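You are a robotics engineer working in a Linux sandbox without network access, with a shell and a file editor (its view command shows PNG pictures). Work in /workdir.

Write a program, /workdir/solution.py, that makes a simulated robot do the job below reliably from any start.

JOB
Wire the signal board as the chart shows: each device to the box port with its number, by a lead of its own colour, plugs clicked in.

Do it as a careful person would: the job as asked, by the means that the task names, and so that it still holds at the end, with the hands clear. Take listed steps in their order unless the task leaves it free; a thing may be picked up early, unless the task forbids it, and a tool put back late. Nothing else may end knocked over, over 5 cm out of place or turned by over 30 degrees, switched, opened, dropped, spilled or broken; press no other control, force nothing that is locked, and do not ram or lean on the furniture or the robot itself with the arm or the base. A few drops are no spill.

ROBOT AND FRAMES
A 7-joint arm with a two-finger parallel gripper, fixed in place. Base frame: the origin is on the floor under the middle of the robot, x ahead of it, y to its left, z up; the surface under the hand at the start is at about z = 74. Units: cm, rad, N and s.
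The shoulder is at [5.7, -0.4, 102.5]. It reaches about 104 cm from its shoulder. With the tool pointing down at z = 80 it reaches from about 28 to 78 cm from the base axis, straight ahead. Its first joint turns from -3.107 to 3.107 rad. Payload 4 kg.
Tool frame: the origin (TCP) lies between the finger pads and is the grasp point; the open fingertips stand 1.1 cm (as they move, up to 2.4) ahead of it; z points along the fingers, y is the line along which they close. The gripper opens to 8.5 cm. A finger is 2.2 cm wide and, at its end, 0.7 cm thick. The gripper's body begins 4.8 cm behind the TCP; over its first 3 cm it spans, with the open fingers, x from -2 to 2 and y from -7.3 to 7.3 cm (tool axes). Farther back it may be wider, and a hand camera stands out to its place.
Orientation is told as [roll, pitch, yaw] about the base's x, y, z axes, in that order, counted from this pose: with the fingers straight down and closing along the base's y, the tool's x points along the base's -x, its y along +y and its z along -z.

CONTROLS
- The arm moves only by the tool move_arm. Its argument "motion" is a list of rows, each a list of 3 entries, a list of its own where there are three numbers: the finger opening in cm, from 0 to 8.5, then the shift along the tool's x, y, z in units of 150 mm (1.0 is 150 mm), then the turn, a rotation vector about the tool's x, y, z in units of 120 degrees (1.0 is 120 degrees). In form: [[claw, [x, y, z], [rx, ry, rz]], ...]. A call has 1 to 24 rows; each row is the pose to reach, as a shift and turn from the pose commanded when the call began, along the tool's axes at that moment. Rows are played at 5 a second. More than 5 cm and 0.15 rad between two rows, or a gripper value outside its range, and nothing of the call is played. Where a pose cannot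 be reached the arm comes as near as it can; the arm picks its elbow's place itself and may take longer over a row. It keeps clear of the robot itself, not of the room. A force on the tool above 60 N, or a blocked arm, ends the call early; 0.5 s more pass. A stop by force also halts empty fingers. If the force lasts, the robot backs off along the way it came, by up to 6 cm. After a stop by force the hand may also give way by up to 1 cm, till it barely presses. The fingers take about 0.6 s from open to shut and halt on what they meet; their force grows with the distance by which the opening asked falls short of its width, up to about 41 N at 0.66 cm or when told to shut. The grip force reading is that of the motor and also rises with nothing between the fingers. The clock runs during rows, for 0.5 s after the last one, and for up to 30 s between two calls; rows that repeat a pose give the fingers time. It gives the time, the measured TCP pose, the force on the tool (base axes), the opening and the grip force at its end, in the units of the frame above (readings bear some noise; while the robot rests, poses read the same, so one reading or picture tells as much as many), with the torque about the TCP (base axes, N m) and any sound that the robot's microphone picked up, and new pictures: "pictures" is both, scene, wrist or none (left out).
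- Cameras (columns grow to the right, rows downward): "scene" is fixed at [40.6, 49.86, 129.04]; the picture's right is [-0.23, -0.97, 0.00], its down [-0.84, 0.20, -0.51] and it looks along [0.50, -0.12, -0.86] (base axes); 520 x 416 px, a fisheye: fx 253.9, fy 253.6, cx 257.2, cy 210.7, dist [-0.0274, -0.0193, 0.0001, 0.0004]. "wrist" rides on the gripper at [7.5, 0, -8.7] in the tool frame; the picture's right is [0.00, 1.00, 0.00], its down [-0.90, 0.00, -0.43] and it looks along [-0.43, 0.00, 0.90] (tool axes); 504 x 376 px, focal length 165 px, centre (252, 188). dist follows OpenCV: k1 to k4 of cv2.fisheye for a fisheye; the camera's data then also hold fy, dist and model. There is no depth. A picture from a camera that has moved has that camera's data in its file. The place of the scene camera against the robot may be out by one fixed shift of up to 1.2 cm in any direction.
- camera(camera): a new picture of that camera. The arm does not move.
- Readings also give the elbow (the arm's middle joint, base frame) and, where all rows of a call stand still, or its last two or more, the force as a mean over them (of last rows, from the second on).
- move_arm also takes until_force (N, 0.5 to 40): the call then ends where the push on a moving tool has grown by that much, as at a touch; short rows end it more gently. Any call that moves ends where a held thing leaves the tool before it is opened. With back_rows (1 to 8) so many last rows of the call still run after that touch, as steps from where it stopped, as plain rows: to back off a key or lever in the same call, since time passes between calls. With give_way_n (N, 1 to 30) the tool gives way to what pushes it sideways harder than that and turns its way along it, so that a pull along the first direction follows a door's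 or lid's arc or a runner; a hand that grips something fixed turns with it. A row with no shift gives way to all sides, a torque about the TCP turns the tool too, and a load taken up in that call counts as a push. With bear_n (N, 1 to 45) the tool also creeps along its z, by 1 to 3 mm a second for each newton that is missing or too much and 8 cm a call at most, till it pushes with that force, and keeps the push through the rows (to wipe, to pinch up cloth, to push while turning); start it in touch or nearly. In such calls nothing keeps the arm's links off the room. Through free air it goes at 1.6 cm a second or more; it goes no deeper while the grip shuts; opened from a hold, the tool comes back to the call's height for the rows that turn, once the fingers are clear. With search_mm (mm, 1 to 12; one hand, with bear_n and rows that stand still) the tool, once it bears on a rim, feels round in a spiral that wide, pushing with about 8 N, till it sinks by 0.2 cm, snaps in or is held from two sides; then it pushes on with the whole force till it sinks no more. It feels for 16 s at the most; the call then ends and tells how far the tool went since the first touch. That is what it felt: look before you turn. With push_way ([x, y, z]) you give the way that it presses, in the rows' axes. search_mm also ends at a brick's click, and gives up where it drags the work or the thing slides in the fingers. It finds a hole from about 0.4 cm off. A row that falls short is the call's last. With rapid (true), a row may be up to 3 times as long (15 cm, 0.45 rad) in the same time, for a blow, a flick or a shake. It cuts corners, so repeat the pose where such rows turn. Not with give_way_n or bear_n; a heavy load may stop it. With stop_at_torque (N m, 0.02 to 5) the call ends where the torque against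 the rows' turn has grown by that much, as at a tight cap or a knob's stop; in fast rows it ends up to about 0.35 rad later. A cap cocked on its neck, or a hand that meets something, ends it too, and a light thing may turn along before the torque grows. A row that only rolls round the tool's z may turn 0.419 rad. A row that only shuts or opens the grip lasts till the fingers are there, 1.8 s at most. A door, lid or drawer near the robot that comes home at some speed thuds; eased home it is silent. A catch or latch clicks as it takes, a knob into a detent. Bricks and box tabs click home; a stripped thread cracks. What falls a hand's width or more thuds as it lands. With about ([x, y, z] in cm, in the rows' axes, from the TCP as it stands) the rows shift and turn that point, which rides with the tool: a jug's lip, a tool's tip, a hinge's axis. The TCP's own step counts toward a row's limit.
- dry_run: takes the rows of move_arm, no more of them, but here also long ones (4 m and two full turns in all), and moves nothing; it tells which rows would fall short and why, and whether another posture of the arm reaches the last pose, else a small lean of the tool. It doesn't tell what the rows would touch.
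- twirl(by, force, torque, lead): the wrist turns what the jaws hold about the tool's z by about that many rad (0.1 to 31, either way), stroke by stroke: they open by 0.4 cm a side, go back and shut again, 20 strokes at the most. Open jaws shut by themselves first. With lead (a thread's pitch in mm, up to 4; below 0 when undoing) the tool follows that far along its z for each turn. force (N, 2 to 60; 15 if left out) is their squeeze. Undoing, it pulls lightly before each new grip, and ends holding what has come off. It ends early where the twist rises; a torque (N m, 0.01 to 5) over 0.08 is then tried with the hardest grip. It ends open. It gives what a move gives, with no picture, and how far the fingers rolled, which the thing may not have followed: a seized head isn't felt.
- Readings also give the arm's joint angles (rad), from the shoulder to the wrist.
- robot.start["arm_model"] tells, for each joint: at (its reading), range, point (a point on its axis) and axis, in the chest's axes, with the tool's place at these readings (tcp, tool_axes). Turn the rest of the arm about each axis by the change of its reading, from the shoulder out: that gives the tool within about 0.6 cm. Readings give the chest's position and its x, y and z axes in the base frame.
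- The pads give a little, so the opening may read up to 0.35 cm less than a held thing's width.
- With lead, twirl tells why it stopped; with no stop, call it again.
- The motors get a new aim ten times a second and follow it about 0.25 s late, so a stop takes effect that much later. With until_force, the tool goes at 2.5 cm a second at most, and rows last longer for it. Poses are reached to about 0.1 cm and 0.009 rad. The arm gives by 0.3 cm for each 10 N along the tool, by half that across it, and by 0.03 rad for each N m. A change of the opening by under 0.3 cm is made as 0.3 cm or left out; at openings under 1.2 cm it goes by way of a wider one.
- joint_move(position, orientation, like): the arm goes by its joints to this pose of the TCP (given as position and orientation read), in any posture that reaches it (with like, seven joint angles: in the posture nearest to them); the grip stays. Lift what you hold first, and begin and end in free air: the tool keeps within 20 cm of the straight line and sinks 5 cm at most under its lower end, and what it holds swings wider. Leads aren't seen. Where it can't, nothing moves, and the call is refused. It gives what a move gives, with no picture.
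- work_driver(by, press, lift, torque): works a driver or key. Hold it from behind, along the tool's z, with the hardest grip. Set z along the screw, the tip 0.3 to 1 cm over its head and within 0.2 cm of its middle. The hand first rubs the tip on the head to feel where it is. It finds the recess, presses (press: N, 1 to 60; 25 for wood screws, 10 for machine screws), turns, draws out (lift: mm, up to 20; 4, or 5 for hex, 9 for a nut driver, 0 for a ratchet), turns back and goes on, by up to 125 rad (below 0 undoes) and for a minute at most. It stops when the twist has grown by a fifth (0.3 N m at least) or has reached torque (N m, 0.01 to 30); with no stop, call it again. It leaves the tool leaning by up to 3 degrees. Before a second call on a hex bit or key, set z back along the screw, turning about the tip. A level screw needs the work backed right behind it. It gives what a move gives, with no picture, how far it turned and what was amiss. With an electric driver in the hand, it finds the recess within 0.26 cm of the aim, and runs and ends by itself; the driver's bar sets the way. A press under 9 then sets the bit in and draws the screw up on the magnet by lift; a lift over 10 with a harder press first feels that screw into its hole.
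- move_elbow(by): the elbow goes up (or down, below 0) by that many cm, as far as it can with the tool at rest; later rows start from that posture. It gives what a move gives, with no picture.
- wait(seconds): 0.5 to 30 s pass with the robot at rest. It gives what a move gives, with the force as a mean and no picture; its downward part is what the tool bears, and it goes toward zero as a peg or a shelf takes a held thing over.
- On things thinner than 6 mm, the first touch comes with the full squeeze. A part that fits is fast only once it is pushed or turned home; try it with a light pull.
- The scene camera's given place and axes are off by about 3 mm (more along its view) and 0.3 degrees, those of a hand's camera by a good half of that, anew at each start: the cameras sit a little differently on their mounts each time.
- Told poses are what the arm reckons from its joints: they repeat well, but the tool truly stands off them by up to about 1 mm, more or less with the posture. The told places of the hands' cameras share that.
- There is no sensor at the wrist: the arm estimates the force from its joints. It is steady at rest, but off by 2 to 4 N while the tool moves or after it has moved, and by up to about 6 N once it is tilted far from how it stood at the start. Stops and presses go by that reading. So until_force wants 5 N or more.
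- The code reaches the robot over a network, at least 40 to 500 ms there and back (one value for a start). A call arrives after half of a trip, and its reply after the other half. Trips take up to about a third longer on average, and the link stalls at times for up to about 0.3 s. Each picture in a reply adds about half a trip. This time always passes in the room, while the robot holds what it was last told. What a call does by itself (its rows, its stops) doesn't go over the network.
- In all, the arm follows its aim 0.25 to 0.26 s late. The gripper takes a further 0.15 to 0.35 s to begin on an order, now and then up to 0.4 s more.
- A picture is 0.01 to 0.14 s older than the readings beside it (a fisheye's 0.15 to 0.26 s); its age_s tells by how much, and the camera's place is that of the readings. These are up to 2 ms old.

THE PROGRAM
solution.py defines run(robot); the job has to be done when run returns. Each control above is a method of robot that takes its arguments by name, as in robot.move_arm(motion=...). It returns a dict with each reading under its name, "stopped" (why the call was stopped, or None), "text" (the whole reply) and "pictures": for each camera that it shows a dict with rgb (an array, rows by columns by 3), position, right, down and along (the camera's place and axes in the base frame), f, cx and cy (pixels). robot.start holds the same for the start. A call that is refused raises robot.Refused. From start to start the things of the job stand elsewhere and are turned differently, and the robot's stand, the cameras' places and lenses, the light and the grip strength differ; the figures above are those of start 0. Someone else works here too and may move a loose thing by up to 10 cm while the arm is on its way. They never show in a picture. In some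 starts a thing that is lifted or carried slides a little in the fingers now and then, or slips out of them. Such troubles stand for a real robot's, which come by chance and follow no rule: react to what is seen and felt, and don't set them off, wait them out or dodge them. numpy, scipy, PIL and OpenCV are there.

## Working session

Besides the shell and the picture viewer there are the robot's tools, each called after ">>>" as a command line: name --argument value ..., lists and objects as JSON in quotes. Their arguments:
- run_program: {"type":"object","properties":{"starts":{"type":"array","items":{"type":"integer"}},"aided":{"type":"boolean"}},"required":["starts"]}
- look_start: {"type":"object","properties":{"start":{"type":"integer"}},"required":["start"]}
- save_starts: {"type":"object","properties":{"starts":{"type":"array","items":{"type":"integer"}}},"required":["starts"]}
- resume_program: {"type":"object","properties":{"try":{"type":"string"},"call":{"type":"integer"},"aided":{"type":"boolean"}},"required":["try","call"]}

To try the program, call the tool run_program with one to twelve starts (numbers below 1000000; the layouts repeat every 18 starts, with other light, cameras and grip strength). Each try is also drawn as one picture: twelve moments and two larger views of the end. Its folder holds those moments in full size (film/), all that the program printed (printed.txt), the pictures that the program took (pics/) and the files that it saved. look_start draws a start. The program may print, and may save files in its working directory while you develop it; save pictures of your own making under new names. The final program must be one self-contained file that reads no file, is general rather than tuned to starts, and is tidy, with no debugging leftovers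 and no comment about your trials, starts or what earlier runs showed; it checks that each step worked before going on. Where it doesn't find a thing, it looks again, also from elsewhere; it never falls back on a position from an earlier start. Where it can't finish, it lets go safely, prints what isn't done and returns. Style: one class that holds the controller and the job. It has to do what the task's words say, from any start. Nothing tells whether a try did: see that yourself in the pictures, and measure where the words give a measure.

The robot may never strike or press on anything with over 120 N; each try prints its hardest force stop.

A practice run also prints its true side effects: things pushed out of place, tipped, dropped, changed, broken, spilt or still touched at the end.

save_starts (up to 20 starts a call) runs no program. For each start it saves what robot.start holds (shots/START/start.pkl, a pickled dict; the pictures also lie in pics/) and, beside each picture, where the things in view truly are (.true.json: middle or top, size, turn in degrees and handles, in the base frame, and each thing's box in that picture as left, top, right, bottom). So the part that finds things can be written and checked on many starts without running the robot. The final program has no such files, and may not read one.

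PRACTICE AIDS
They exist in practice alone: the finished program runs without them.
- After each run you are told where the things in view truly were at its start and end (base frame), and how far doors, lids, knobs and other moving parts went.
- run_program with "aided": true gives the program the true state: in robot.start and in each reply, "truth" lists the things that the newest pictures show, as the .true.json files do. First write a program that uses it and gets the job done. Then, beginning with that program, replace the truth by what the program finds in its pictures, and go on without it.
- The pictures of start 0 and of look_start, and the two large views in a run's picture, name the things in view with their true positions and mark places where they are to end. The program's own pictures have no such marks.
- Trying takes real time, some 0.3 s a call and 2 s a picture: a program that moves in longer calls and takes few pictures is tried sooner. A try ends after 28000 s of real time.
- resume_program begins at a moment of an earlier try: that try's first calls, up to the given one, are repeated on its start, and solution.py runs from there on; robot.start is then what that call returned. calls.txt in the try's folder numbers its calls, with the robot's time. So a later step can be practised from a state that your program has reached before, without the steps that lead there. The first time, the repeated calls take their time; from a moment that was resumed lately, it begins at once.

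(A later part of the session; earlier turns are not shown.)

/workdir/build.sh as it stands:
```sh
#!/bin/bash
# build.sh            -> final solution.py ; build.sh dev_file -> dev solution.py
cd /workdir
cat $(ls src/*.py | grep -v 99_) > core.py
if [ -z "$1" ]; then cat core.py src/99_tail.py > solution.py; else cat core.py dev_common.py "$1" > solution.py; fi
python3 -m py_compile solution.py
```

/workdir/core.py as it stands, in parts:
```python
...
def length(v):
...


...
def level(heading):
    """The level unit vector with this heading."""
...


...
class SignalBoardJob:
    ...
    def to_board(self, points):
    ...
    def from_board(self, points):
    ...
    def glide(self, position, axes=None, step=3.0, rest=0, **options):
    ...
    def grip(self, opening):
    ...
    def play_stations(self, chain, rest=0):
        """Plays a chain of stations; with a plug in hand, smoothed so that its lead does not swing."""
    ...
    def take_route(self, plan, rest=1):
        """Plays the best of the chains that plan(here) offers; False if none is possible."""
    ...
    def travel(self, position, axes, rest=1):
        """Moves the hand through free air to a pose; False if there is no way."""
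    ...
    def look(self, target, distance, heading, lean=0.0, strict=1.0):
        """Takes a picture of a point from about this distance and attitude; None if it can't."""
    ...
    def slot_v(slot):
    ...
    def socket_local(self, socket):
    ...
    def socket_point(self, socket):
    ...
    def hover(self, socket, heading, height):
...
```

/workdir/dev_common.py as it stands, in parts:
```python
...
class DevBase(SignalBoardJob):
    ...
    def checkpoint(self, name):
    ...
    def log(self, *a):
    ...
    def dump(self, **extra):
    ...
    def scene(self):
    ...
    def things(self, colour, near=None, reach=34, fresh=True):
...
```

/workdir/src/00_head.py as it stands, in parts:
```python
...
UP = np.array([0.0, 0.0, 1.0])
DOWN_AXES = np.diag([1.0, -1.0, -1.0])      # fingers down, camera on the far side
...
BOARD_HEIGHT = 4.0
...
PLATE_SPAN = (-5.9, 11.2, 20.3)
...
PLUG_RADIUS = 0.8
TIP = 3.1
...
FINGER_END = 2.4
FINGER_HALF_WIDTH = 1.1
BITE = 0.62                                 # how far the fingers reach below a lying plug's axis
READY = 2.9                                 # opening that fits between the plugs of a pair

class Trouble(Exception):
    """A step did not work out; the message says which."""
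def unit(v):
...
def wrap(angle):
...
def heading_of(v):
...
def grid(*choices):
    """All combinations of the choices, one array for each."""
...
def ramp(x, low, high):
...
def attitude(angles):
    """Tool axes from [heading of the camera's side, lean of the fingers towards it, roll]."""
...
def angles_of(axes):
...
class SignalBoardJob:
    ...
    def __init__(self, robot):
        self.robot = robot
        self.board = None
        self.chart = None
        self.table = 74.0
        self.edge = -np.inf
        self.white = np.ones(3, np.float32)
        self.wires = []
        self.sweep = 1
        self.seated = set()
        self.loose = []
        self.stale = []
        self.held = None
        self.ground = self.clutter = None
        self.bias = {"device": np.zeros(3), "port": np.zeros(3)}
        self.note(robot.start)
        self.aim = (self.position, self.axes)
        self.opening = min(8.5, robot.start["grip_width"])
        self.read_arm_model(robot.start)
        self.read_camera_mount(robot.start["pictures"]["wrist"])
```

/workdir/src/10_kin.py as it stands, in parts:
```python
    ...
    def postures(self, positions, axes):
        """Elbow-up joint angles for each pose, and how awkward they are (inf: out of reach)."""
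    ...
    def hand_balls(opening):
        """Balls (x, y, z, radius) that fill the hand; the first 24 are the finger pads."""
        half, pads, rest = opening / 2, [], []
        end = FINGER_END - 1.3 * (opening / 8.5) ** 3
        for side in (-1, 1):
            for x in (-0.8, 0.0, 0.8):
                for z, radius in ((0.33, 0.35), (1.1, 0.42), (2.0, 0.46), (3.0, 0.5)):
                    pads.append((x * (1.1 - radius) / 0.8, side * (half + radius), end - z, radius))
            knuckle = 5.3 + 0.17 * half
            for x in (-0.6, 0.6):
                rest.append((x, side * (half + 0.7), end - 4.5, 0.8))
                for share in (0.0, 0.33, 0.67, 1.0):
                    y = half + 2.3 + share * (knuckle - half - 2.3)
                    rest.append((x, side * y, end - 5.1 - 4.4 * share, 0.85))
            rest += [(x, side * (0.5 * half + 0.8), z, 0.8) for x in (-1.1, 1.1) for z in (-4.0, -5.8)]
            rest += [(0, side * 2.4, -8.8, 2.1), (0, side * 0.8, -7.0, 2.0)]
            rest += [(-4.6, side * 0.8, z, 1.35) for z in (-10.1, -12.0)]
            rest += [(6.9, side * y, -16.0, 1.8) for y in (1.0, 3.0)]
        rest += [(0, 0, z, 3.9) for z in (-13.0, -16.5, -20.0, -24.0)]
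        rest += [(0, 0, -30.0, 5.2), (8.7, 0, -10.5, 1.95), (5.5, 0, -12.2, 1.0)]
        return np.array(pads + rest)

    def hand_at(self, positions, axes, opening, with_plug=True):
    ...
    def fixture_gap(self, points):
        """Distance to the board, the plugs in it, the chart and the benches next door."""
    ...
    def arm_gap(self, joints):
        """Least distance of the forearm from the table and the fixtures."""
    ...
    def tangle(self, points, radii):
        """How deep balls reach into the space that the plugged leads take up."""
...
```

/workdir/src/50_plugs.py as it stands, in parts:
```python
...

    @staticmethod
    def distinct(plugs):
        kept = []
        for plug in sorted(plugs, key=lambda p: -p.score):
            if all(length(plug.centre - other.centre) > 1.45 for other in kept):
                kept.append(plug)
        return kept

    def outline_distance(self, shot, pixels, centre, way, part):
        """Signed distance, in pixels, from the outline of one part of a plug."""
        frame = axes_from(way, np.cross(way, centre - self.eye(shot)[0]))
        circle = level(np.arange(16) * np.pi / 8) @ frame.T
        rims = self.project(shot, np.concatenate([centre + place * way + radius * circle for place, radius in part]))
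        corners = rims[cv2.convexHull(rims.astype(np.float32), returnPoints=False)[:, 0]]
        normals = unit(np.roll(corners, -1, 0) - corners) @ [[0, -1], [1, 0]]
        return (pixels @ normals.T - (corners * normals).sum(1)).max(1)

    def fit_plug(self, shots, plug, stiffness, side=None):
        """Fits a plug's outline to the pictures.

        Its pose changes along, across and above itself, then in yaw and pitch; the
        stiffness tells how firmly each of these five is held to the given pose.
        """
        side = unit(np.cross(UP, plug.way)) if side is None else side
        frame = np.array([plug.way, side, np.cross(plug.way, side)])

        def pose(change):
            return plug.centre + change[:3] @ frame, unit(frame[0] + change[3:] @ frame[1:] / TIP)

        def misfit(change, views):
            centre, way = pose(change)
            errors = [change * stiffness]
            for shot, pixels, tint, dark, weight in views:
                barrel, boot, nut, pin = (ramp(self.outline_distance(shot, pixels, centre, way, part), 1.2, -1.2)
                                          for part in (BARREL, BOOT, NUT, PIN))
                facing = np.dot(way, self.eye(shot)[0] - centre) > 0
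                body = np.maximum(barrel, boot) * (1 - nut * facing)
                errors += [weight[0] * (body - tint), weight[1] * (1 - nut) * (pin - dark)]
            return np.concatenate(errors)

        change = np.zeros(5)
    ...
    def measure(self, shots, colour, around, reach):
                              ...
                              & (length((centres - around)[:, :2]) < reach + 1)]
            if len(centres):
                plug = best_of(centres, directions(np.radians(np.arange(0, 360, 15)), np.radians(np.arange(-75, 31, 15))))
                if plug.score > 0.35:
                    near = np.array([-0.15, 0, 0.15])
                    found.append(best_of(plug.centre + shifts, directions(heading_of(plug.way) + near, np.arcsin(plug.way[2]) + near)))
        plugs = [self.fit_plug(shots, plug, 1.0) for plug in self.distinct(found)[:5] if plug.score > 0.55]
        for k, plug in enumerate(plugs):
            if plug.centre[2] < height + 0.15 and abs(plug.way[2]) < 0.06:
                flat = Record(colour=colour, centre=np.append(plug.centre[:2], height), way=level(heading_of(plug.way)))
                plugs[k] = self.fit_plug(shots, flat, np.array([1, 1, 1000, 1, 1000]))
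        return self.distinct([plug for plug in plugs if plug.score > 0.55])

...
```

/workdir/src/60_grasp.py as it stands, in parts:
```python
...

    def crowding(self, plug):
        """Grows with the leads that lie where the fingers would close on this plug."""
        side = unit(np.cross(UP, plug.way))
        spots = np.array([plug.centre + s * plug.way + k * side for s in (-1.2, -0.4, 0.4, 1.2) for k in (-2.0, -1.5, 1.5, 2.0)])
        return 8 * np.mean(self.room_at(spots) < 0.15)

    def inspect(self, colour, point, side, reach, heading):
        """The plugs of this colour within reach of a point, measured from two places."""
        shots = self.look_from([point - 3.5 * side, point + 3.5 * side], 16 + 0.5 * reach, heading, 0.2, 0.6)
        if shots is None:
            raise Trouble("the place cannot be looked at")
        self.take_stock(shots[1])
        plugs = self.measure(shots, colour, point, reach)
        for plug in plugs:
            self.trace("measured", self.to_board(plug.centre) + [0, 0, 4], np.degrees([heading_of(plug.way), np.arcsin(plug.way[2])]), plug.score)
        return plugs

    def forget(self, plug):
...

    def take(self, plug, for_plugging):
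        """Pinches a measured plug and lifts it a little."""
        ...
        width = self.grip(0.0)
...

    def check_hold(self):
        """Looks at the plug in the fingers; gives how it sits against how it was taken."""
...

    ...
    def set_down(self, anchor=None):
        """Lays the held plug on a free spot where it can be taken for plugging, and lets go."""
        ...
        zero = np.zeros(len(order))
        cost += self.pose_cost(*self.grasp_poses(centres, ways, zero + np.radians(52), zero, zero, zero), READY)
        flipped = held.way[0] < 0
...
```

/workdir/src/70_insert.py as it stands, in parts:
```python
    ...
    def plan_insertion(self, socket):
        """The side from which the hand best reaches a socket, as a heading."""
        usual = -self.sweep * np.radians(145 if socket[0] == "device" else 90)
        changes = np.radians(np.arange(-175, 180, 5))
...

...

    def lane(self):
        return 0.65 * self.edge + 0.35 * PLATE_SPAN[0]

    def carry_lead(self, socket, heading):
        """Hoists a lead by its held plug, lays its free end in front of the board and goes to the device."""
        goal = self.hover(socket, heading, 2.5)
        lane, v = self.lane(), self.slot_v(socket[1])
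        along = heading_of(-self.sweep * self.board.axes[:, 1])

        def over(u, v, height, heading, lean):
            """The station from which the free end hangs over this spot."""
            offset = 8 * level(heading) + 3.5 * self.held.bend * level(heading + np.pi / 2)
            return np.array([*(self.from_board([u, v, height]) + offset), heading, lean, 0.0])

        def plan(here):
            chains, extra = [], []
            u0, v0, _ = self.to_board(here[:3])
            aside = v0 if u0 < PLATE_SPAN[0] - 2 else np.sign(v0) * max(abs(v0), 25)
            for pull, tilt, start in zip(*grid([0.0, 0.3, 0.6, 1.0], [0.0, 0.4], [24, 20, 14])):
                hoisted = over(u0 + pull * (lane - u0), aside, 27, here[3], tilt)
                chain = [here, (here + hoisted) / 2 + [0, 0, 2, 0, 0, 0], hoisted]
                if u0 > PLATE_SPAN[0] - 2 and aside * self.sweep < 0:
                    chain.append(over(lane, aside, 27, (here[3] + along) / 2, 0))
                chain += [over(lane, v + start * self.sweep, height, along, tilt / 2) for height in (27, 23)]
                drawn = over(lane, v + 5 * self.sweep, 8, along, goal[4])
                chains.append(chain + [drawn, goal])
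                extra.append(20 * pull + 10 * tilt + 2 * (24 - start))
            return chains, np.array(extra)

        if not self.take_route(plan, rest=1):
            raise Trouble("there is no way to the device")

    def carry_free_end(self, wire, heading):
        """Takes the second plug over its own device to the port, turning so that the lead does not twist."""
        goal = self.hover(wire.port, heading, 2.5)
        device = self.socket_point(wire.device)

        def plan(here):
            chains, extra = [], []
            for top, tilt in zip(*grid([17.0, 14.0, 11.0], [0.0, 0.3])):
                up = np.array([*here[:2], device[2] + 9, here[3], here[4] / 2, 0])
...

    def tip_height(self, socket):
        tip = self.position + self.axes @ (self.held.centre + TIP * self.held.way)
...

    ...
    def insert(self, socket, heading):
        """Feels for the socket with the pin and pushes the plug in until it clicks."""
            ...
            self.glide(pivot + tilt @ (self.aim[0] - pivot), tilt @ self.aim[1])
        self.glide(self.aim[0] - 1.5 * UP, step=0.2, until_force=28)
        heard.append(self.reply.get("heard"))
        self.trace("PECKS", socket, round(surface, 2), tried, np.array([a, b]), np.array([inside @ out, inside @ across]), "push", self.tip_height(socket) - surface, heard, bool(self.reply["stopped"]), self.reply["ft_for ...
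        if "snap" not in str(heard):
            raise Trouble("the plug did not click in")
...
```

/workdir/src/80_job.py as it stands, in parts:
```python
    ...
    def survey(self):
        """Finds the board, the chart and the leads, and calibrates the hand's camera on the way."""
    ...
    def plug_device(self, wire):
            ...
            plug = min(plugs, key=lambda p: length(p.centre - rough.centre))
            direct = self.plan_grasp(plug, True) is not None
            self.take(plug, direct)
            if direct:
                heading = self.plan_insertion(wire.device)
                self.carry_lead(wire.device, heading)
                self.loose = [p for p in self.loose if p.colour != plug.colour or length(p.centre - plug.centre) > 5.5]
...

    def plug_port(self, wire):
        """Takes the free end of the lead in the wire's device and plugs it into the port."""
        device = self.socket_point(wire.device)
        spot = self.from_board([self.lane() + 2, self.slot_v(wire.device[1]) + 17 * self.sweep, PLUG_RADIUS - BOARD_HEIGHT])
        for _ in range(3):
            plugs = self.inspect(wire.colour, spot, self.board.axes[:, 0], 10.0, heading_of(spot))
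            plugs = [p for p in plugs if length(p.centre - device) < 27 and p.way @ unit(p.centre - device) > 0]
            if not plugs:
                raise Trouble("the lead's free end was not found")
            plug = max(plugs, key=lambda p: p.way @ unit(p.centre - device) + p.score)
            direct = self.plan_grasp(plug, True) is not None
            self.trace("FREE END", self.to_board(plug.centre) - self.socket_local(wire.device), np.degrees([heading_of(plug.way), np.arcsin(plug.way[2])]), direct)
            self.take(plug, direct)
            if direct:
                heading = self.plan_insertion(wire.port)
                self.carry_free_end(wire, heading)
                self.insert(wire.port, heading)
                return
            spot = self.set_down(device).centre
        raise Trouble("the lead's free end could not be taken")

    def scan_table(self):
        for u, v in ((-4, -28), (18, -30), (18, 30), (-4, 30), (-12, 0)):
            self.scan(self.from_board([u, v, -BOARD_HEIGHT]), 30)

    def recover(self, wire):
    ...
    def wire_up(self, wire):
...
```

```bash
cd /workdir; cat > d_c.py <<'E'
class Dev(DevBase):
    def B(self, fresh=False):
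        r = self.scene() if fresh else self.robot.last
        A = self.position + self.axes @ self.held.centre
        ps = [t for t in r["truth"] if t["name"] == "blue plug"]
        ps = [t for t in ps if length(np.array(t["centre"]) - A) > 1.5 and min(length(np.array(t["centre"]) - o) for o in self.others) > 0.3]
        ls = sorted([t for t in r["truth"] if t["name"] == "blue lead"], key=lambda t: -t["centre"][2])
        s = self.socket_local(self.sock)
        return " ".join("B(%.1f %.1f %.1f t%d)" % (*(self.to_board(np.array(t["centre"])) - s + [0, 0, 4]), t["tilt"]) for t in ps if length(np.array(t["centre"]) - A) < 36) + " L(%.0f %.0f %.0f top %.0f)" % (*(self.to_board(np.array(ls[0]["centre"])) - s + [0, 0, 4]), ls[0]["top_z"] - 74)
def run(robot):
    j = Dev(robot, "/workdir/runs/015_start0/ck_held.pkl")
    try:
        r = j.scene()
        j.others = [np.array(t["centre"]) for t in r["truth"] if t["name"] == "blue plug" and t["centre"][0] > 45]
        j.sock = sock = ("device", 1)
        S = j.socket_point(sock)
        here = j.here()
        j.play_stations([here, np.array([*j.from_board([-12, 20, 27]), here[3], 0, 0])], 3)
        for hd in (-90, -135, -170, 90, 135):
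            h = np.radians(hd)
            goal = j.hover(sock, h, 0.3); goal[3] = h
            for du, dv in ((-10, 0), (-10, 8)):
                lean = goal[4]
                # hang with the plug upright
                top = np.array([*(S + [du, dv, 26] + 8 * level(h)), h, 0.0, 0])
                j.play_stations([j.here(), top], 8)
                j.log("HEAD", hd, du, dv, "A", j.to_board(j.position) - j.socket_local(sock), j.B())
                low = top + [0, 0, -7, 0, lean / 2, 0]
                j.play_stations([top, low], 2)
                j.log("   low", j.B())
                mid = (low + goal) / 2
                j.play_stations([low, mid], 0); j.log("   mid", j.B())
                j.play_stations([mid, goal + [0, 0, 2, 0, 0, 0], goal], 5); j.log("   end", j.B(True))
                j.play_stations([goal, goal + [0, 0, 4, 0, 0, 0], np.array([*(S + [-6, 0, 28]), h, 0, 0])], 0)
    except Exception:
        j.log(traceback.format_exc())
    j.dump()
E
./build.sh d_c.py
```

```text
(no output)
```

>>> resume_program --try "015_start0" --call 35 --aided true

```text
start 0: the program ran to its end; ended at 136 s after 28 calls; force stops 0; side effects: sb blue1 lead a is still touched; picture: runs/017_start0/film.png
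truly, at the start (base frame, cm): yellow lead middle [69.1, 34.3, 74.3]; yellow plug middle [68.3, 24.2, 74.8], turned 111.0 degrees; yellow plug middle [71.7, 24.6, 74.8], turned 153.0 degrees; blue lead middle [43.0, 41.1, 74.3]; blue plug middle [38.2, 32.3, 74.8], turned 28.0 degrees; blue plug middle [41.4, 31.2, 74.8], turned 133.0 degrees; yellow lead middle [71.3, 43.4, 74.5]; yellow plug middle [70.0, 33.3, 74.8], turned -7.0 degrees; yellow plug middle [73.7, 33.5, 74.8], turned 5.0 degrees; blue lead middle [49.6, 42.2, 74.3]; blue plug middle [48.5, 32.2, 74.8], turned 50.0 degrees; blue plug middle [51.8, 32.4, 74.8], turned 155.0 degrees; red lead middle [40.3, 2.4, 74.3]; red plug middle [37.0, 12.0, 74.8], turned -144.0 degrees; red plug middle [40.4, 12.5, 74.8], turned -17.0 degrees; blue lead middle [70.0, -22.1, 74.3]
truly, at the end (base frame, cm): yellow lead middle [69.1, 34.3, 74.3]; yellow plug middle [68.3, 24.2, 74.8], turned 111.0 degrees; yellow plug middle [71.7, 24.6, 74.8], turned 153.0 degrees; blue lead middle [47.1, 25.2, 95.2]; blue plug middle [43.7, 19.5, 103.3], turned -146.0 degrees; blue plug middle [46.2, 24.9, 78.8], turned 10.0 degrees; yellow lead middle [71.3, 43.4, 74.5]; yellow plug middle [70.0, 33.3, 74.8], turned -7.0 degrees; yellow plug middle [73.7, 33.5, 74.8], turned 5.0 degrees; blue lead middle [49.6, 42.2, 74.3]; blue plug middle [48.5, 32.2, 74.8], turned 50.0 degrees; blue plug middle [51.8, 32.4, 74.8], turned 155.0 degrees; red lead middle [40.1, 2.4, 74.3]; red plug middle [37.0, 12.0, 74.8], turned -51.0 degrees; red plug middle [39.4, 12.3, 74.8], turned -76.0 degrees; blue lead middle [70.0, -22.1, 74.3]
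```

```bash
cd /workdir; cut -c1-200 $(ls -d runs/* | tail -1)/log.txt; ls $(ls -d runs/* | tail -1)/pics | head -40
```

```text
[   81    7] HEAD -90 -10 0 A [-10.05  -8.03  25.96] B(-6.4 0.2 3.9 t8) L(-10 -0 20 top 31)
[   83    9]    low B(-6.4 3.5 2.7 t7) L(-10 2 17 top 25)
[   85   11]    mid B(-5.9 1.7 2.3 t37) L(-5 5 14 top 19)
[   88   14]    end B(-6.5 2.2 1.9 t50) L(-1 7 10 top 14)
[   95   19] HEAD -90 -10 8 A [-10.03   0.04  25.99] B(-8.5 7.7 3.3 t6) L(-11 7 20 top 31)
[   97   21]    low B(-8.8 8.1 2.6 t18) L(-11 9 17 top 25)
[   99   23]    mid B(-7.0 8.0 2.3 t39) L(-4 9 14 top 19)
[  102   26]    end B(-5.8 6.8 1.5 t62) L(2 7 10 top 14)
[  110   32] HEAD -135 -10 0 A [-15.69  -5.65  25.98] B(-9.6 -1.0 3.3 t5) L(-11 0 20 top 31)
[  112   34]    low B(-8.9 -0.7 2.6 t18) L(-10 2 17 top 25)
[  114   36]    mid B(-7.1 -0.5 1.9 t51) L(-2 3 13 top 18)
[  118   39]    end B(-7.4 0.1 2.1 t52) L(3 2 8 top 12)
[  123   44] play failed: [ 36.1   21.47 104.1 ] [ 3.05 -0.19  2.37  1.72  0.13  1.28 -3.06] ['out of reach, approached as far as the arm can: row 7 (row 7: joint 1, 7 at its end (1 is at the shoulder
[  123   44] HEAD -135 -10 8 A [-15.07   1.92  26.14] B(-11.7 9.3 3.1 t6) L(-12 9 20 top 31)
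[  126   46]    low B(-10.2 7.3 2.6 t23) L(-10 10 17 top 25)
[  128   48]    mid B(-6.2 6.1 1.9 t51) L(-1 7 13 top 18)
[  131   52]    end B(-6.1 6.5 1.4 t69) L(4 5 8 top 12)
[  136   56] play failed: [ 43.41  19.17 105.67] [ 3.05 -0.31  2.45  1.52  0.19  1.37 -3.06] ['out of reach, approached as far as the arm can: row 3 (row 3: joint 1, 7 at its end (1 is at the shoulder
[  136   56] HEAD -170 -10 0 A [-7.76 -0.37 27.71] B(-5.0 5.4 4.8 t11) L(-4 6 21 top 32)
[  136   56] Traceback (most recent call last):
  File "solution.py", line 1425, in run
    j.play_stations([top, low], 2)
    ~~~~~~~~~~~~~~~^^^^^^^^^^^^^^^
  File "solution.py", line 459, in play_stations
    return all(self.play(list(zip(part[:, :3], attitude(part[:, 3:])))) for part in parts)
  File "solution.py", line 459, in <genexpr>
    return all(self.play(list(zip(part[:, :3], attitude(part[:, 3:])))) for part in parts)
               ~~~~~~~~~^^^^^^^^^^^^^^^^^^^^^^^^^^^^^^^^^^^^^^^^^^^^^^^
  File "solution.py", line 1370, in play
    ok = super().play(poses, opening, **o)
  File "solution.py", line 362, in play
    self.note(self.robot.move_arm(motion=rows, **options))
              ~~~~~~~~~~~~~~~~~~~^^^^^^^^^^^^^^^^^^^^^^^^
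  File "solution.py", line 1345, in call
    self.last = f(**k)
                ~^^^^^
    return self._answer()
           ~~~~~~~~~~~~^^
Refused: row 1 steps farther than a row can; nothing moved

047_scene.json
047_scene.png
055_scene.json
055_scene.png
063_scene.json
063_scene.png
071_scene.json
071_scene.png
078_scene.json
078_scene.png
```

```bash
cd /workdir; python3 - <<'E'
import cv2,numpy as np
ims=[cv2.imread('/workdir/runs/017_start0/pics/%s_scene.png'%n)[170:340,270:470] for n in ('055','063','071','078')]
im=np.vstack([np.hstack(ims[:2]),np.hstack(ims[2:])])
cv2.imwrite('/workdir/v/f.png',cv2.resize(im,None,fx=2.6,fy=2.6,interpolation=cv2.INTER_CUBIC))
E
```

```text
(no output)
```

View /workdir/v/f.png

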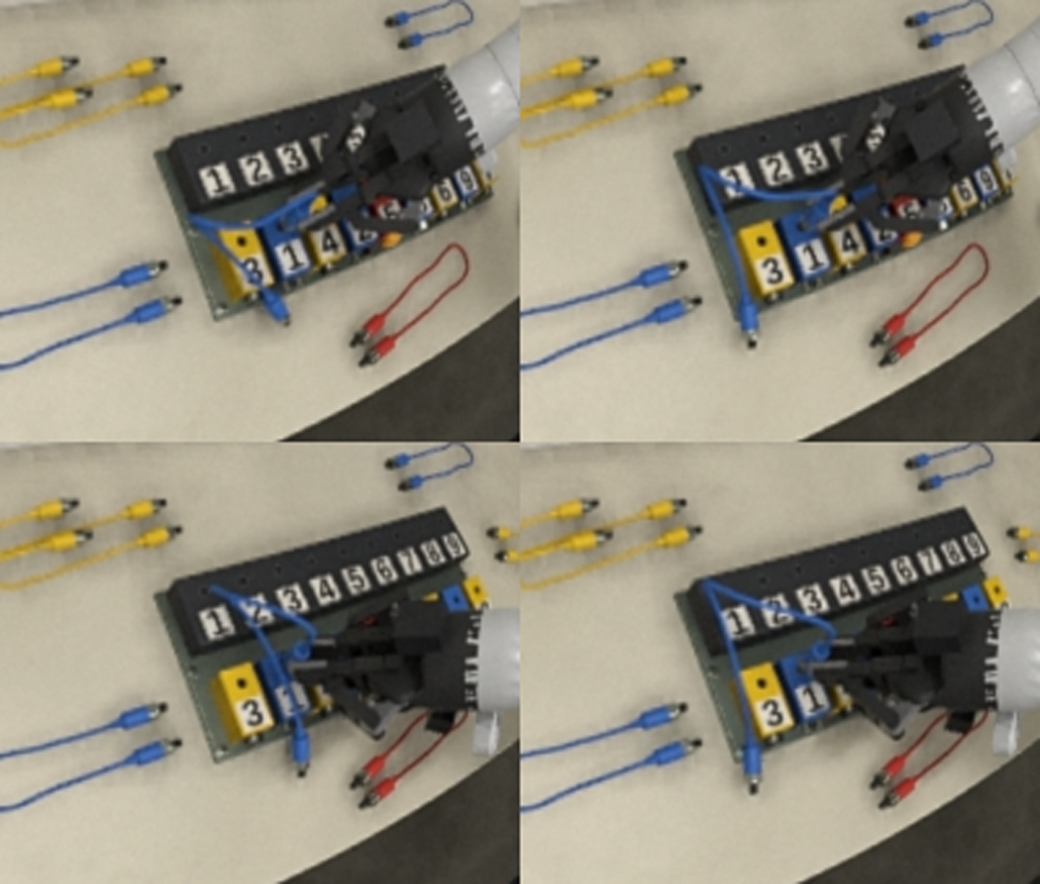

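```bash
cd /workdir; python3 - <<'E'
s=open('d_c.py').read()
s=s.replace("for hd in (-90, -135, -170, 90, 135):","for hd in (90, 60):").replace("((-10, 0), (-10, 8))","((-10, 0), (-10, -8), (-12, -14), (-10, 6))")
s=s.replace("sock = (\"device\", 1)","sock = (\"device\", 0)").replace("+ 8 * level(h)), h","+ 8 * level(h) + [2, 0, 0]), h")
s=s.replace("t[\"centre\"][0] > 45]","t[\"centre\"][0] > 45]; j.robot.last = r")
open('d_c.py','w').write(s)
E
./build.sh d_c.py
```

```text
(no output)
```

>>> resume_program --try "015_start0" --call 35 --aided true

```text
start 0: the program ran to its end; ended at 198 s after 52 calls; force stops 0; side effects: sb blue1 lead a is still touched; picture: runs/018_start0/film.png
truly, at the start (base frame, cm): yellow lead middle [69.1, 34.3, 74.3]; yellow plug middle [68.3, 24.2, 74.8], turned 111.0 degrees; yellow plug middle [71.7, 24.6, 74.8], turned 153.0 degrees; blue lead middle [43.0, 41.1, 74.3]; blue plug middle [38.2, 32.3, 74.8], turned 28.0 degrees; blue plug middle [41.4, 31.2, 74.8], turned 133.0 degrees; yellow lead middle [71.3, 43.4, 74.5]; yellow plug middle [70.0, 33.3, 74.8], turned -7.0 degrees; yellow plug middle [73.7, 33.5, 74.8], turned 5.0 degrees; blue lead middle [49.6, 42.2, 74.3]; blue plug middle [48.5, 32.2, 74.8], turned 50.0 degrees; blue plug middle [51.8, 32.4, 74.8], turned 155.0 degrees; red lead middle [40.3, 2.4, 74.3]; red plug middle [37.0, 12.0, 74.8], turned -144.0 degrees; red plug middle [40.4, 12.5, 74.8], turned -17.0 degrees; blue lead middle [70.0, -22.1, 74.3]
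truly, at the end (base frame, cm): yellow lead middle [69.1, 34.3, 74.3]; yellow plug middle [68.3, 24.2, 74.8], turned 111.0 degrees; yellow plug middle [71.7, 24.6, 74.8], turned 153.0 degrees; blue lead middle [41.9, 17.6, 94.7]; blue plug middle [45.0, 23.6, 103.6], turned 47.0 degrees; blue plug middle [39.6, 19.1, 78.4], turned -147.0 degrees; yellow lead middle [71.3, 43.4, 74.5]; yellow plug middle [70.0, 33.3, 74.8], turned -7.0 degrees; yellow plug middle [73.7, 33.5, 74.8], turned 5.0 degrees; blue lead middle [49.6, 42.2, 74.3]; blue plug middle [48.5, 32.2, 74.8], turned 50.0 degrees; blue plug middle [51.8, 32.4, 74.8], turned 155.0 degrees; red lead middle [40.3, 2.4, 74.3]; red plug middle [36.9, 11.9, 74.8], turned -140.0 degrees; red plug middle [40.4, 12.5, 74.8], turned -24.0 degrees; blue lead middle [70.0, -22.1, 74.3]
```

```bash
cd /workdir; R=$(ls -d runs/* | tail -1); cut -c1-160 $R/log.txt | head -40; cat > sc.py <<'E'
import cv2,numpy as np,glob,sys
d=sorted(glob.glob('/workdir/runs/*'+sys.argv[1]))[-1]
fs=sorted(glob.glob(d+'/pics/*_scene.png'))
a,b=int(sys.argv[2]),int(sys.argv[3]); cols=int(sys.argv[4]); k=float(sys.argv[5])
box=[int(x) for x in sys.argv[6:10]] or [170,360,260,480]
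ims=[cv2.imread(f)[box[0]:box[1],box[2]:box[3]] for f in fs[a:b]]
while len(ims)%cols: ims.append(ims[0]*0)
im=np.vstack([np.hstack(ims[i:i+cols]) for i in range(0,len(ims),cols)])
cv2.imwrite('/workdir/v/f.png',cv2.resize(im,None,fx=k,fy=k,interpolation=cv2.INTER_CUBIC))
E
python3 sc.py start0 1 9 4 1.6
```

```text
[   87   12] HEAD 90 -10 0 A [-8.01  7.97 25.96] B(-8.9 2.2 3.3 t9) L(-7 1 20 top 31)
[   89   14]    low B(-10.3 -1.6 2.7 t10) L(-7 -2 17 top 25)
[   91   16]    mid B(-9.2 -2.6 2.1 t44) L(-3 -5 13 top 19)
[   94   19]    end B(-8.9 -2.9 1.4 t65) L(-1 -7 9 top 12)
[  101   24] HEAD 90 -10 -8 A [-7.97 -0.03 26.  ] B(-9.1 -7.2 3.3 t6) L(-7 -7 20 top 31)
[  103   26]    low B(-9.2 -8.1 2.6 t17) L(-7 -9 17 top 25)
[  105   28]    mid B(-8.3 -8.3 2.4 t34) L(-3 -9 14 top 19)
[  108   31]    end B(-7.6 -8.3 1.8 t55) L(1 -8 10 top 13)
[  115   36] HEAD 90 -12 -14 A [-10.    -6.05  26.  ] B(-11.2 -13.5 3.2 t5) L(-9 -13 20 top 31)
[  118   38]    low B(-11.6 -14.6 2.6 t17) L(-9 -16 17 top 25)
[  120   40]    mid B(-10.6 -14.2 2.4 t34) L(-4 -13 14 top 18)
[  123   43]    end B(-11.2 -13.6 1.6 t60) L(-0 -9 9 top 12)
[  130   49] HEAD 90 -10 6 A [-8.02 14.   26.01] B(-9.6 5.1 3.3 t4) L(-7 6 20 top 31)
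[  132   51]    low B(-9.3 6.9 2.6 t23) L(-7 5 17 top 25)
[  134   52]    mid B(-8.9 5.7 1.7 t57) L(-5 -1 12 top 18)
[  138   56]    end B(-8.3 4.3 1.1 t79) L(-3 -5 7 top 12)
[  144   61] HEAD 60 -10 0 A [-4.06  6.88 26.01] B(-8.9 1.2 2.8 t5) L(-7 0 19 top 30)
[  147   63]    low B(-9.3 0.5 2.6 t20) L(-8 -2 17 top 25)
[  149   65]    mid B(-9.0 -0.3 2.2 t41) L(-6 -5 14 top 18)
[  152   68]    end B(-9.0 0.6 1.3 t68) L(-4 -7 9 top 12)
[  158   73] HEAD 60 -10 -8 A [-4.04 -1.11 26.07] B(-8.9 -4.7 2.9 t10) L(-7 -7 19 top 30)
[  161   75]    low B(-9.2 -8.8 2.6 t15) L(-8 -10 17 top 25)
[  163   76]    mid B(-9.0 -8.8 2.6 t17) L(-6 -10 15 top 19)
[  166   79]    end B(-8.7 -7.8 2.7 t0) L(-4 -7 13 top 18)
[  173   84] HEAD 60 -12 -14 A [-6.06 -7.1  26.01] B(-11.8 -12.8 2.7 t6) L(-9 -14 19 top 30)
[  175   86]    low B(-12.1 -13.5 2.6 t22) L(-10 -16 17 top 25)
[  177   88]    mid B(-11.8 -13.0 2.6 t15) L(-7 -13 15 top 18)
[  180   92]    end B(-11.5 -12.0 2.0 t47) L(-2 -10 10 top 12)
[  187   97] HEAD 60 -10 6 A [-4.03 12.94 26.04] B(-9.3 6.3 2.7 t3) L(-7 6 19 top 30)
[  190   99]    low B(-9.6 5.8 2.6 t18) L(-8 4 17 top 25)
[  192  101]    mid B(-9.3 4.6 1.9 t51) L(-6 -2 13 top 18)
[  195  105]    end B(-8.9 4.0 1.2 t75) L(-5 -5 7 top 12)
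```

View /workdir/v/f.png

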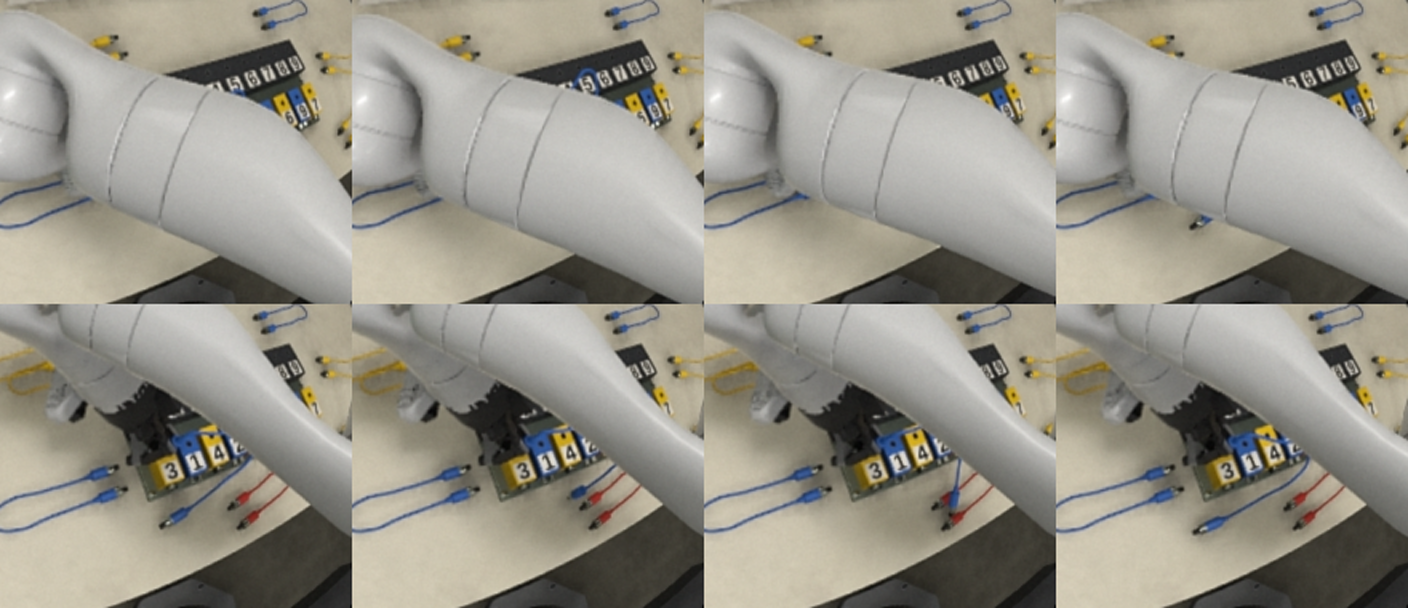

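```bash
cd /workdir; cut -c1-220 runs/014_start1/log.txt | grep -E "PECKS|grip|hold|insertion|TROUBLE"; grep -h PECKS runs/012*/log.txt runs/014_start[024]/log.txt | cut -c1-200
```

```text
[   72   42] grip 1.56 27.6 [0.08 0.03 1.84] [ 1.   -0.01 -0.  ] [0.04 0.07 0.06] #11
[  100   60] grip 1.56 27.9 [-0.74  0.07  1.99] [ 0.62 -0.    0.79] [0.06 0.07 0.08] #14
[  102   61] insertion ('device', 1) -100.0 1.54 #14
[  111   71] hold [ 0.01  0.02  0.16 -0.03  0.01] 0.85 #15
[  121   78] PECKS ('device', 1) 0.04 [-0.29] [0. 0.] [ 0.01 -0.03] push -0.74 [None, None] False [-2.6, -1.3, 19.7] #15
[  121   78] TROUBLE the plug did not click in #15
[  150   99] grip 1.56 27.9 [-0.62  0.01  1.91] [ 0.66 -0.    0.75] [ 0.02  0.04 -0.07] #18
[  151   99] insertion ('device', 1) -100.0 1.61 #18
[  160  108] hold [-0.03  0.08  0.16 -0.03 -0.03] 0.83 #19
[  170  115] PECKS ('device', 1) 0.03 [-0.29] [0. 0.] [ 0.01 -0.03] push -0.73 [None, None] False [-0.9, -1.1, 18.3] #19
[  170  115] TROUBLE the plug did not click in #19
[  198  134] grip 1.56 27.7 [-0.72  0.01  1.88] [0.62 0.   0.79] [ 0.03 -0.01  0.  ] #22
[  199  134] insertion ('device', 1) -100.0 1.61 #22
[  208  143] hold [ 0.01  0.02  0.27  0.01 -0.04] 0.8 #23
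[  218  152] PECKS ('device', 1) 0.01 [-0.42] [0. 0.] [ 0.01 -0.02] push -0.7 [None, None] False [-1.8, 0.1, 17.3] #23
[  218  152] TROUBLE the plug did not click in #23
[  245  174] grip 0.0 19.8 [-0.81 -0.02  2.06] [0.62 0.01 0.78] [ 0.01 -0.04  0.2 ] #26
[  245  174] TROUBLE the fingers did not close on the plug alone #26
[   93   61] PECKS ('device', 1) 0.03 [-0.35] [0. 0.] [-0.06  0.01] push -1.13 [None, 'snap'] False [-2.9, 0.2, 16.9] #12
[  104   69] PECKS ('device', 1) -0.08 [-0.07, 0.05, -0.43] [0.25 0.  ] [ 0.08 -0.02] push -1.07 [None, 'snap'] False [-4.2, -0.4, 12.7] #12
[   99   63] PECKS ('device', 1) -0.03 [-0.32] [0. 0.] [-0.01 -0.01] push -1.09 [None, 'snap'] False [-3.5, 0.5, 15.3] #12
```

```bash
cd /workdir; python3 - <<'E'
import re
def sub(path, a, b, count=1):
    s=open(path).read(); assert a in s, (path,a); open(path,'w').write(s.replace(a,b,count))
sub('src/10_kin.py','''the first 24 are the finger pads."""''','''the first PADS of them are the finger pads."""''')
sub('src/10_kin.py','''            knuckle = 5.3''','''            pads += [(x, side * (half + y), end, 0) for x in (-FINGER_HALF_WIDTH, FINGER_HALF_WIDTH) for y in (0, 0.6)]
            knuckle = 5.3''')
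sub('src/00_head.py','''READY = 2.9 ''','''PADS = 32
READY = 2.9 ''')
s=open('src/60_grasp.py').read()
a=s.index('    @staticmethod\n    def grasp_poses'); b=s.index('    def crowding')
s=s[:a]+'''    @staticmethod
    def grasp_poses(centres, ways, leans, flips, skews, rolls, bites):
        """Tool poses that pinch a plug's barrel with a corner of the pads.

        The fingers lean towards the camera's side, which is that of the plug's tip
        or, flipped, of its tail; they may be skewed and rolled against the plug,
        and they reach past its axis by the bite.
        """
        pitch = np.arcsin(np.clip(ways[..., 2], -1, 1)) * (1 - 2 * flips)
        heading = heading_of(ways) + np.pi * flips + skews
        axes = (attitude(np.stack([heading, pitch, rolls], -1)) @ DOWN_AXES
                @ attitude(np.stack([0 * leans, leans, 0 * leans], -1)))
        slope = np.maximum(np.abs(np.sin(leans)), 1e-6)
        inward = np.minimum(bites / slope / 2, FINGER_HALF_WIDTH)
        spot = np.stack([np.sign(leans) * (inward - FINGER_HALF_WIDTH), 0 * leans,
                         FINGER_END - (bites - inward * slope) / np.cos(leans)], -1)
        return centres - (axes @ spot[..., None])[..., 0], axes

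    def pose_cost(self, positions, axes, opening, margin=0.0, floor=0.1):
        """Cost of hand poses by reach and clearance; inf where one is not possible."""
        points, radii = self.hand_at(positions, axes, opening, with_plug=False)
        gap = self.fixture_gap(points) - radii - margin
        low = points[..., 2] - radii - self.table - 1.5 * margin
        cost = np.full(len(positions), np.inf)
        free = (gap[:, :PADS].min(1) > 0.1) & (gap[:, PADS:].min(1) > 0.4) & (low.min(1) > floor)
        if free.any():
            joints, awkward = self.postures(positions[free], axes[free])
            cost[free] = (awkward + np.where(self.arm_gap(joints) > 1, 0, np.inf) + ramp(gap[free].min(1), 1.2, 0)
                          + 0.4 * self.tangle(points[free], radii).max(1))
        return cost

    def plan_grasp(self, plug, for_plugging, wanted=None):
        """The best grasp of a plug, either fit for plugging it in or just for moving it."""
        raised = plug.centre[2] > self.table + PLUG_RADIUS + 0.2
        opening = READY + 1.0 * raised
        rolls = np.radians(np.arange(-180, 180, 12) if raised else [0.0] if for_plugging else [0, -9, 9])
        bites = [BITE, 0.9, 1.2] if raised else [BITE] if for_plugging else [BITE, 0.35]
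        if for_plugging:
            leans, flips, skews, rolls, bites = grid(np.radians([46, 52, 42]), [0], np.radians([0, -10, 10][:1 + 2 * raised]),
                                                     rolls, bites)
            wish = 4 * np.abs(leans - leans[0])
        else:
            leans, flips, skews, rolls, bites = grid(np.radians([-20, 0, 20, 35, 45, 55]), [0, 1],
                                                     np.radians([0, -12, 12, -24, 24, -34, 34][:7 - 4 * raised]), rolls, bites)
            wish = 0.5 * np.abs(leans)
        wish += 4 * np.abs(skews) + 2.5 * np.abs(rolls) * length(plug.way[:2]) + 2 * (bites.max() - bites)
        positions, axes = self.grasp_poses(plug.centre, plug.way, leans, flips, skews, rolls, bites)
        cost = wish + self.pose_cost(positions, axes, opening)
        if wanted is not None:
            cost += 0.8 * np.abs(wrap(angles_of(axes)[:, 0] - wanted))
        best = int(np.argmin(cost))
        if cost[best] > 8:
            return None
        return Record(position=positions[best], axes=axes[best], cost=cost[best] + self.crowding(plug),
                      opening=opening + 2.0 * abs(skews[best]), info=np.array([*np.degrees([leans[best], skews[best], rolls[best]]), bites[best]]))

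'''+s[b:]
s=s.replace('''    def inspect(self, colour, point, side, reach, heading):''','''    def inspect(self, colour, point, side, reach, heading, base=3.5):''').replace("[point - 3.5 * side, point + 3.5 * side]","[point - base * side, point + base * side]")
a=s.index('    def take(self'); b=s.index('    def check_hold')
s=s[:a]+'''    def take(self, plug, grasp, for_plugging):
        """Pinches a measured plug and lifts it a little."""
        self.opening = grasp.opening
        back = unit(-grasp.axes[:, 2] + 0.8 * unit(grasp.axes[:, 0] - plug.way * (plug.way @ grasp.axes[:, 0])) * [1, 1, 1] * for_plugging + 0.5 * UP)
        if not self.travel(grasp.position + 6 * back, grasp.axes, rest=0):
            raise Trouble("the plug is out of reach")
        self.glide(grasp.position + 1.2 * back, step=1.2)
        if not self.glide(grasp.position, step=0.3, rest=1, until_force=9) and length(self.position - grasp.position) > 0.3:
            raise Trouble("the fingers met something beside the plug")
        self.trace("closing")
        width = self.grip(0.0)
        way = self.axes.T @ plug.way
        centre = self.axes.T @ (plug.centre - self.position)
        self.trace("grip", width, self.reply["grip_force"], centre, way, grasp.info, np.degrees(angles_of(self.axes)))
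        if abs(width - 2 * PLUG_RADIUS) > (0.16 if for_plugging else 0.5):
            raise Trouble("the fingers did not close on the plug alone")
        self.forget(plug)
        self.held = Record(colour=plug.colour, centre=centre * [1, 0, 1], way=unit(way * [1, 0, 1]))
        self.glide(grasp.position + 3 * UP, step=1.5)

'''+s[b:]
s=s.replace("zero + np.radians(52), zero, zero, zero), READY)","zero + np.radians(46), zero, zero, zero, zero + BITE), READY)")
open('src/60_grasp.py','w').write(s)

s=open('src/70_insert.py').read()
a=s.index('    def lane'); b=s.index('    def tip_height')
s=s[:a]+'''    def lane(self):
        return (self.edge + PLATE_SPAN[0]) / 2

    def carry_lead(self, socket, heading):
        """Hoists a lead by its held plug, stands its free end in front of the board and goes to the device."""
        goal = self.hover(socket, heading, 2.0)
        side = -np.sign(level(heading) @ self.board.axes[:, 1])
        spot = np.array([self.lane(), self.slot_v(socket[1]) + self.offset * side])
        along = heading_of(-side * self.board.axes[:, 1])
        slant = goal[4] + np.radians(42)

        def over(u, v, height, heading, lean):
            """The station from which the free end hangs over this spot."""
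            return np.array([*(self.from_board([u, v, height]) + 7.5 * level(heading)), heading, lean, 0.0])

        landing = over(*spot, 28, along, slant)

        def plan(here):
            chains, extra = [], []
            u0, v0, _ = self.to_board(here[:3] - 7.5 * level(here[3]))
            aside = v0 if u0 < PLATE_SPAN[0] - 2 else np.sign(v0) * max(abs(v0), 30)
            for pull, tilt in zip(*grid([0.0, 0.3, 0.6, 1.0], [0.0, 0.4])):
                hoisted = over(u0 + pull * (spot[0] - u0), aside, 30, here[3], slant + tilt)
                chain = [here, (here + hoisted) / 2 + [0, 0, 2, 0, 0, 0], hoisted]
                if u0 > PLATE_SPAN[0] - 2:
                    chain.append(over(spot[0], aside, 30, (here[3] + along) / 2, slant))
                chains.append(chain + [landing])
                extra.append(20 * pull + 10 * tilt)
            return chains, np.array(extra)

        if not self.take_route(plan, rest=8):
            raise Trouble("there is no way to the front of the board")
        self.trace("hanging")
        stood = over(*spot, 19, along, (slant + goal[4]) / 2)
        if not self.take_route(lambda here: ([[here, stood, goal + [0, 0, 2.5, 0, 0, 0], goal]], 0), rest=1):
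            raise Trouble("there is no way to the device")
        return self.from_board([*spot, 2 - BOARD_HEIGHT])

    def carry_free_end(self, wire, heading):
        """Takes the second plug over its own device to the port."""
        goal = self.hover(wire.port, heading, 2.0)
        device = self.socket_point(wire.device)

        def plan(here):
            chains, extra = [], []
            for top, tilt in zip(*grid([18.0, 15.0, 12.0], [0.0, 0.3])):
                up = np.array([*here[:2], device[2] + 10, here[3], here[4] / 2, here[5] / 2])
                up[:2] += 0.2 * (device - here[:3])[:2]
                over = np.array([*(device + self.board.axes @ [-3, 0, top]), goal[3], tilt, 0])
                above = np.array([*goal[:2], device[2] + top - 3, goal[3], goal[4] / 2, 0])
                above[:2] += (2 * level(goal[3]) + 0.2 * (device - goal[:3]))[:2]
                chains.append([here, up, over, above, goal + [0, 0, 3, 0, 0, 0], goal])
                extra.append(3 * (18 - top) + 5 * tilt)
            return chains, np.array(extra)

        if not self.take_route(plan, rest=2):
            raise Trouble("there is no way to the port")

'''+s[b:]
s=s.replace("usual = -self.sweep * np.radians(145 if","usual = -self.sweep * np.radians(110 if")
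a=s.index('        self.glide(self.aim[0] - 1.5 * UP, step=0.2'); b=s.index('        if "snap" not in')
s=s[:a]+'''        for stroke in (1.5, 0.4, 0.4, 0.4, 0.4):
            self.glide(self.aim[0] - stroke * UP, step=0.2)
            heard.append(self.reply.get("heard"))
            if "snap" in str(heard) or self.reply["ft_force"][2] > 36:
                break
        self.trace("PECKS", socket, round(surface, 2), tried, np.array([a, b]), np.array([inside @ out, inside @ across]), "push", self.tip_height(socket) - surface, heard, bool(self.reply["stopped"]), self.reply["ft_force"])
'''+s[b:]
open('src/70_insert.py','w').write(s)

s=open('src/80_job.py').read()
s=s.replace('''            direct = self.plan_grasp(plug, True) is not None
            self.take(plug, direct)
            if direct:
                heading = self.plan_insertion(wire.device)
                self.carry_lead(wire.device, heading)''','''            grasp = self.plan_grasp(plug, True)
            direct = grasp is not None
            grasp = grasp or self.plan_grasp(plug, False)
            if grasp is None:
                raise Trouble("the plug is out of reach")
            self.take(plug, grasp, direct)
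            if direct:
                heading = self.plan_insertion(wire.device)
                wire.end = self.carry_lead(wire.device, heading)''')
a=s.index('    def plug_port'); b=s.index('    def scan_table')
s=s[:a]+'''    def plug_port(self, wire):
        """Takes the free end of the lead in the wire's device and plugs it into the port."""
        device = self.socket_point(wire.device)
        for _ in range(3):
            plugs = self.inspect(wire.colour, wire.end, self.board.axes[:, 1], 8.0, heading_of(self.board.axes[:, 0]), 5.0)
            plugs = [p for p in plugs if length(p.centre - device) < 27]
            if not plugs:
                raise Trouble("the lead's free end was not found")
            plug = min(plugs, key=lambda p: length(p.centre + TIP * p.way - wire.end))
            grasp = self.plan_grasp(plug, True, 0.0)
            direct = grasp is not None
            grasp = grasp or self.plan_grasp(plug, False)
            self.trace("FREE END", self.to_board(plug.centre) - self.socket_local(wire.device) + [0, 0, 4], np.degrees([heading_of(plug.way), np.arcsin(plug.way[2])]), direct)
            if grasp is None:
                raise Trouble("the plug is out of reach")
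            self.take(plug, grasp, direct)
            if direct:
                heading = self.plan_insertion(wire.port)
                self.carry_free_end(wire, heading)
                self.insert(wire.port, heading)
                return
            wire.end = self.set_down(device).centre
        raise Trouble("the lead's free end could not be taken")

'''+s[b:]
open('src/80_job.py','w').write(s)
sub('src/00_head.py','''        self.bias = {"device": np.zeros(3), "port": np.zeros(3)}\n''','''        self.offset = 12.0\n''')
sub('src/50_plugs.py','''plug.centre[2] < height + 0.15 and abs(plug.way[2]) < 0.06''','''plug.centre[2] < height + 0.15 and abs(plug.way[2]) < 0.1''')
E
cat > d_a.py <<'E'
class Dev(DevBase):
    colour = None
    def trace(self, *a):
        if a[0] in ("hanging", "closing", "FREE END", "PECKS", "hold") and self.robot.last.get("truth") is not None:
            near = self.position if a[0] != "FREE END" else self.shots[-1].tcp
            a = a + ("|", self.things(self.colour, near, {"hanging": 32, "closing": 6, "hold": 5}.get(a[0], 24), fresh=a[0] == "hanging"))
        super().trace(*a)
def run(robot):
    j = Dev(robot)
    try:
        j.survey(); j.log("survey", j.board.origin, len(j.loose))
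        for k, w in enumerate(j.wires[:4]):
            j.checkpoint("w%d" % k); j.colour = w.colour
            if not j.wire_up(w): break
            j.look(j.from_board([3, 8, 4]), 30, 0, 0.6)
    except Exception:
        j.log(traceback.format_exc())
    j.dump()
E
./build.sh d_a.py
```

```text
(no output)
```

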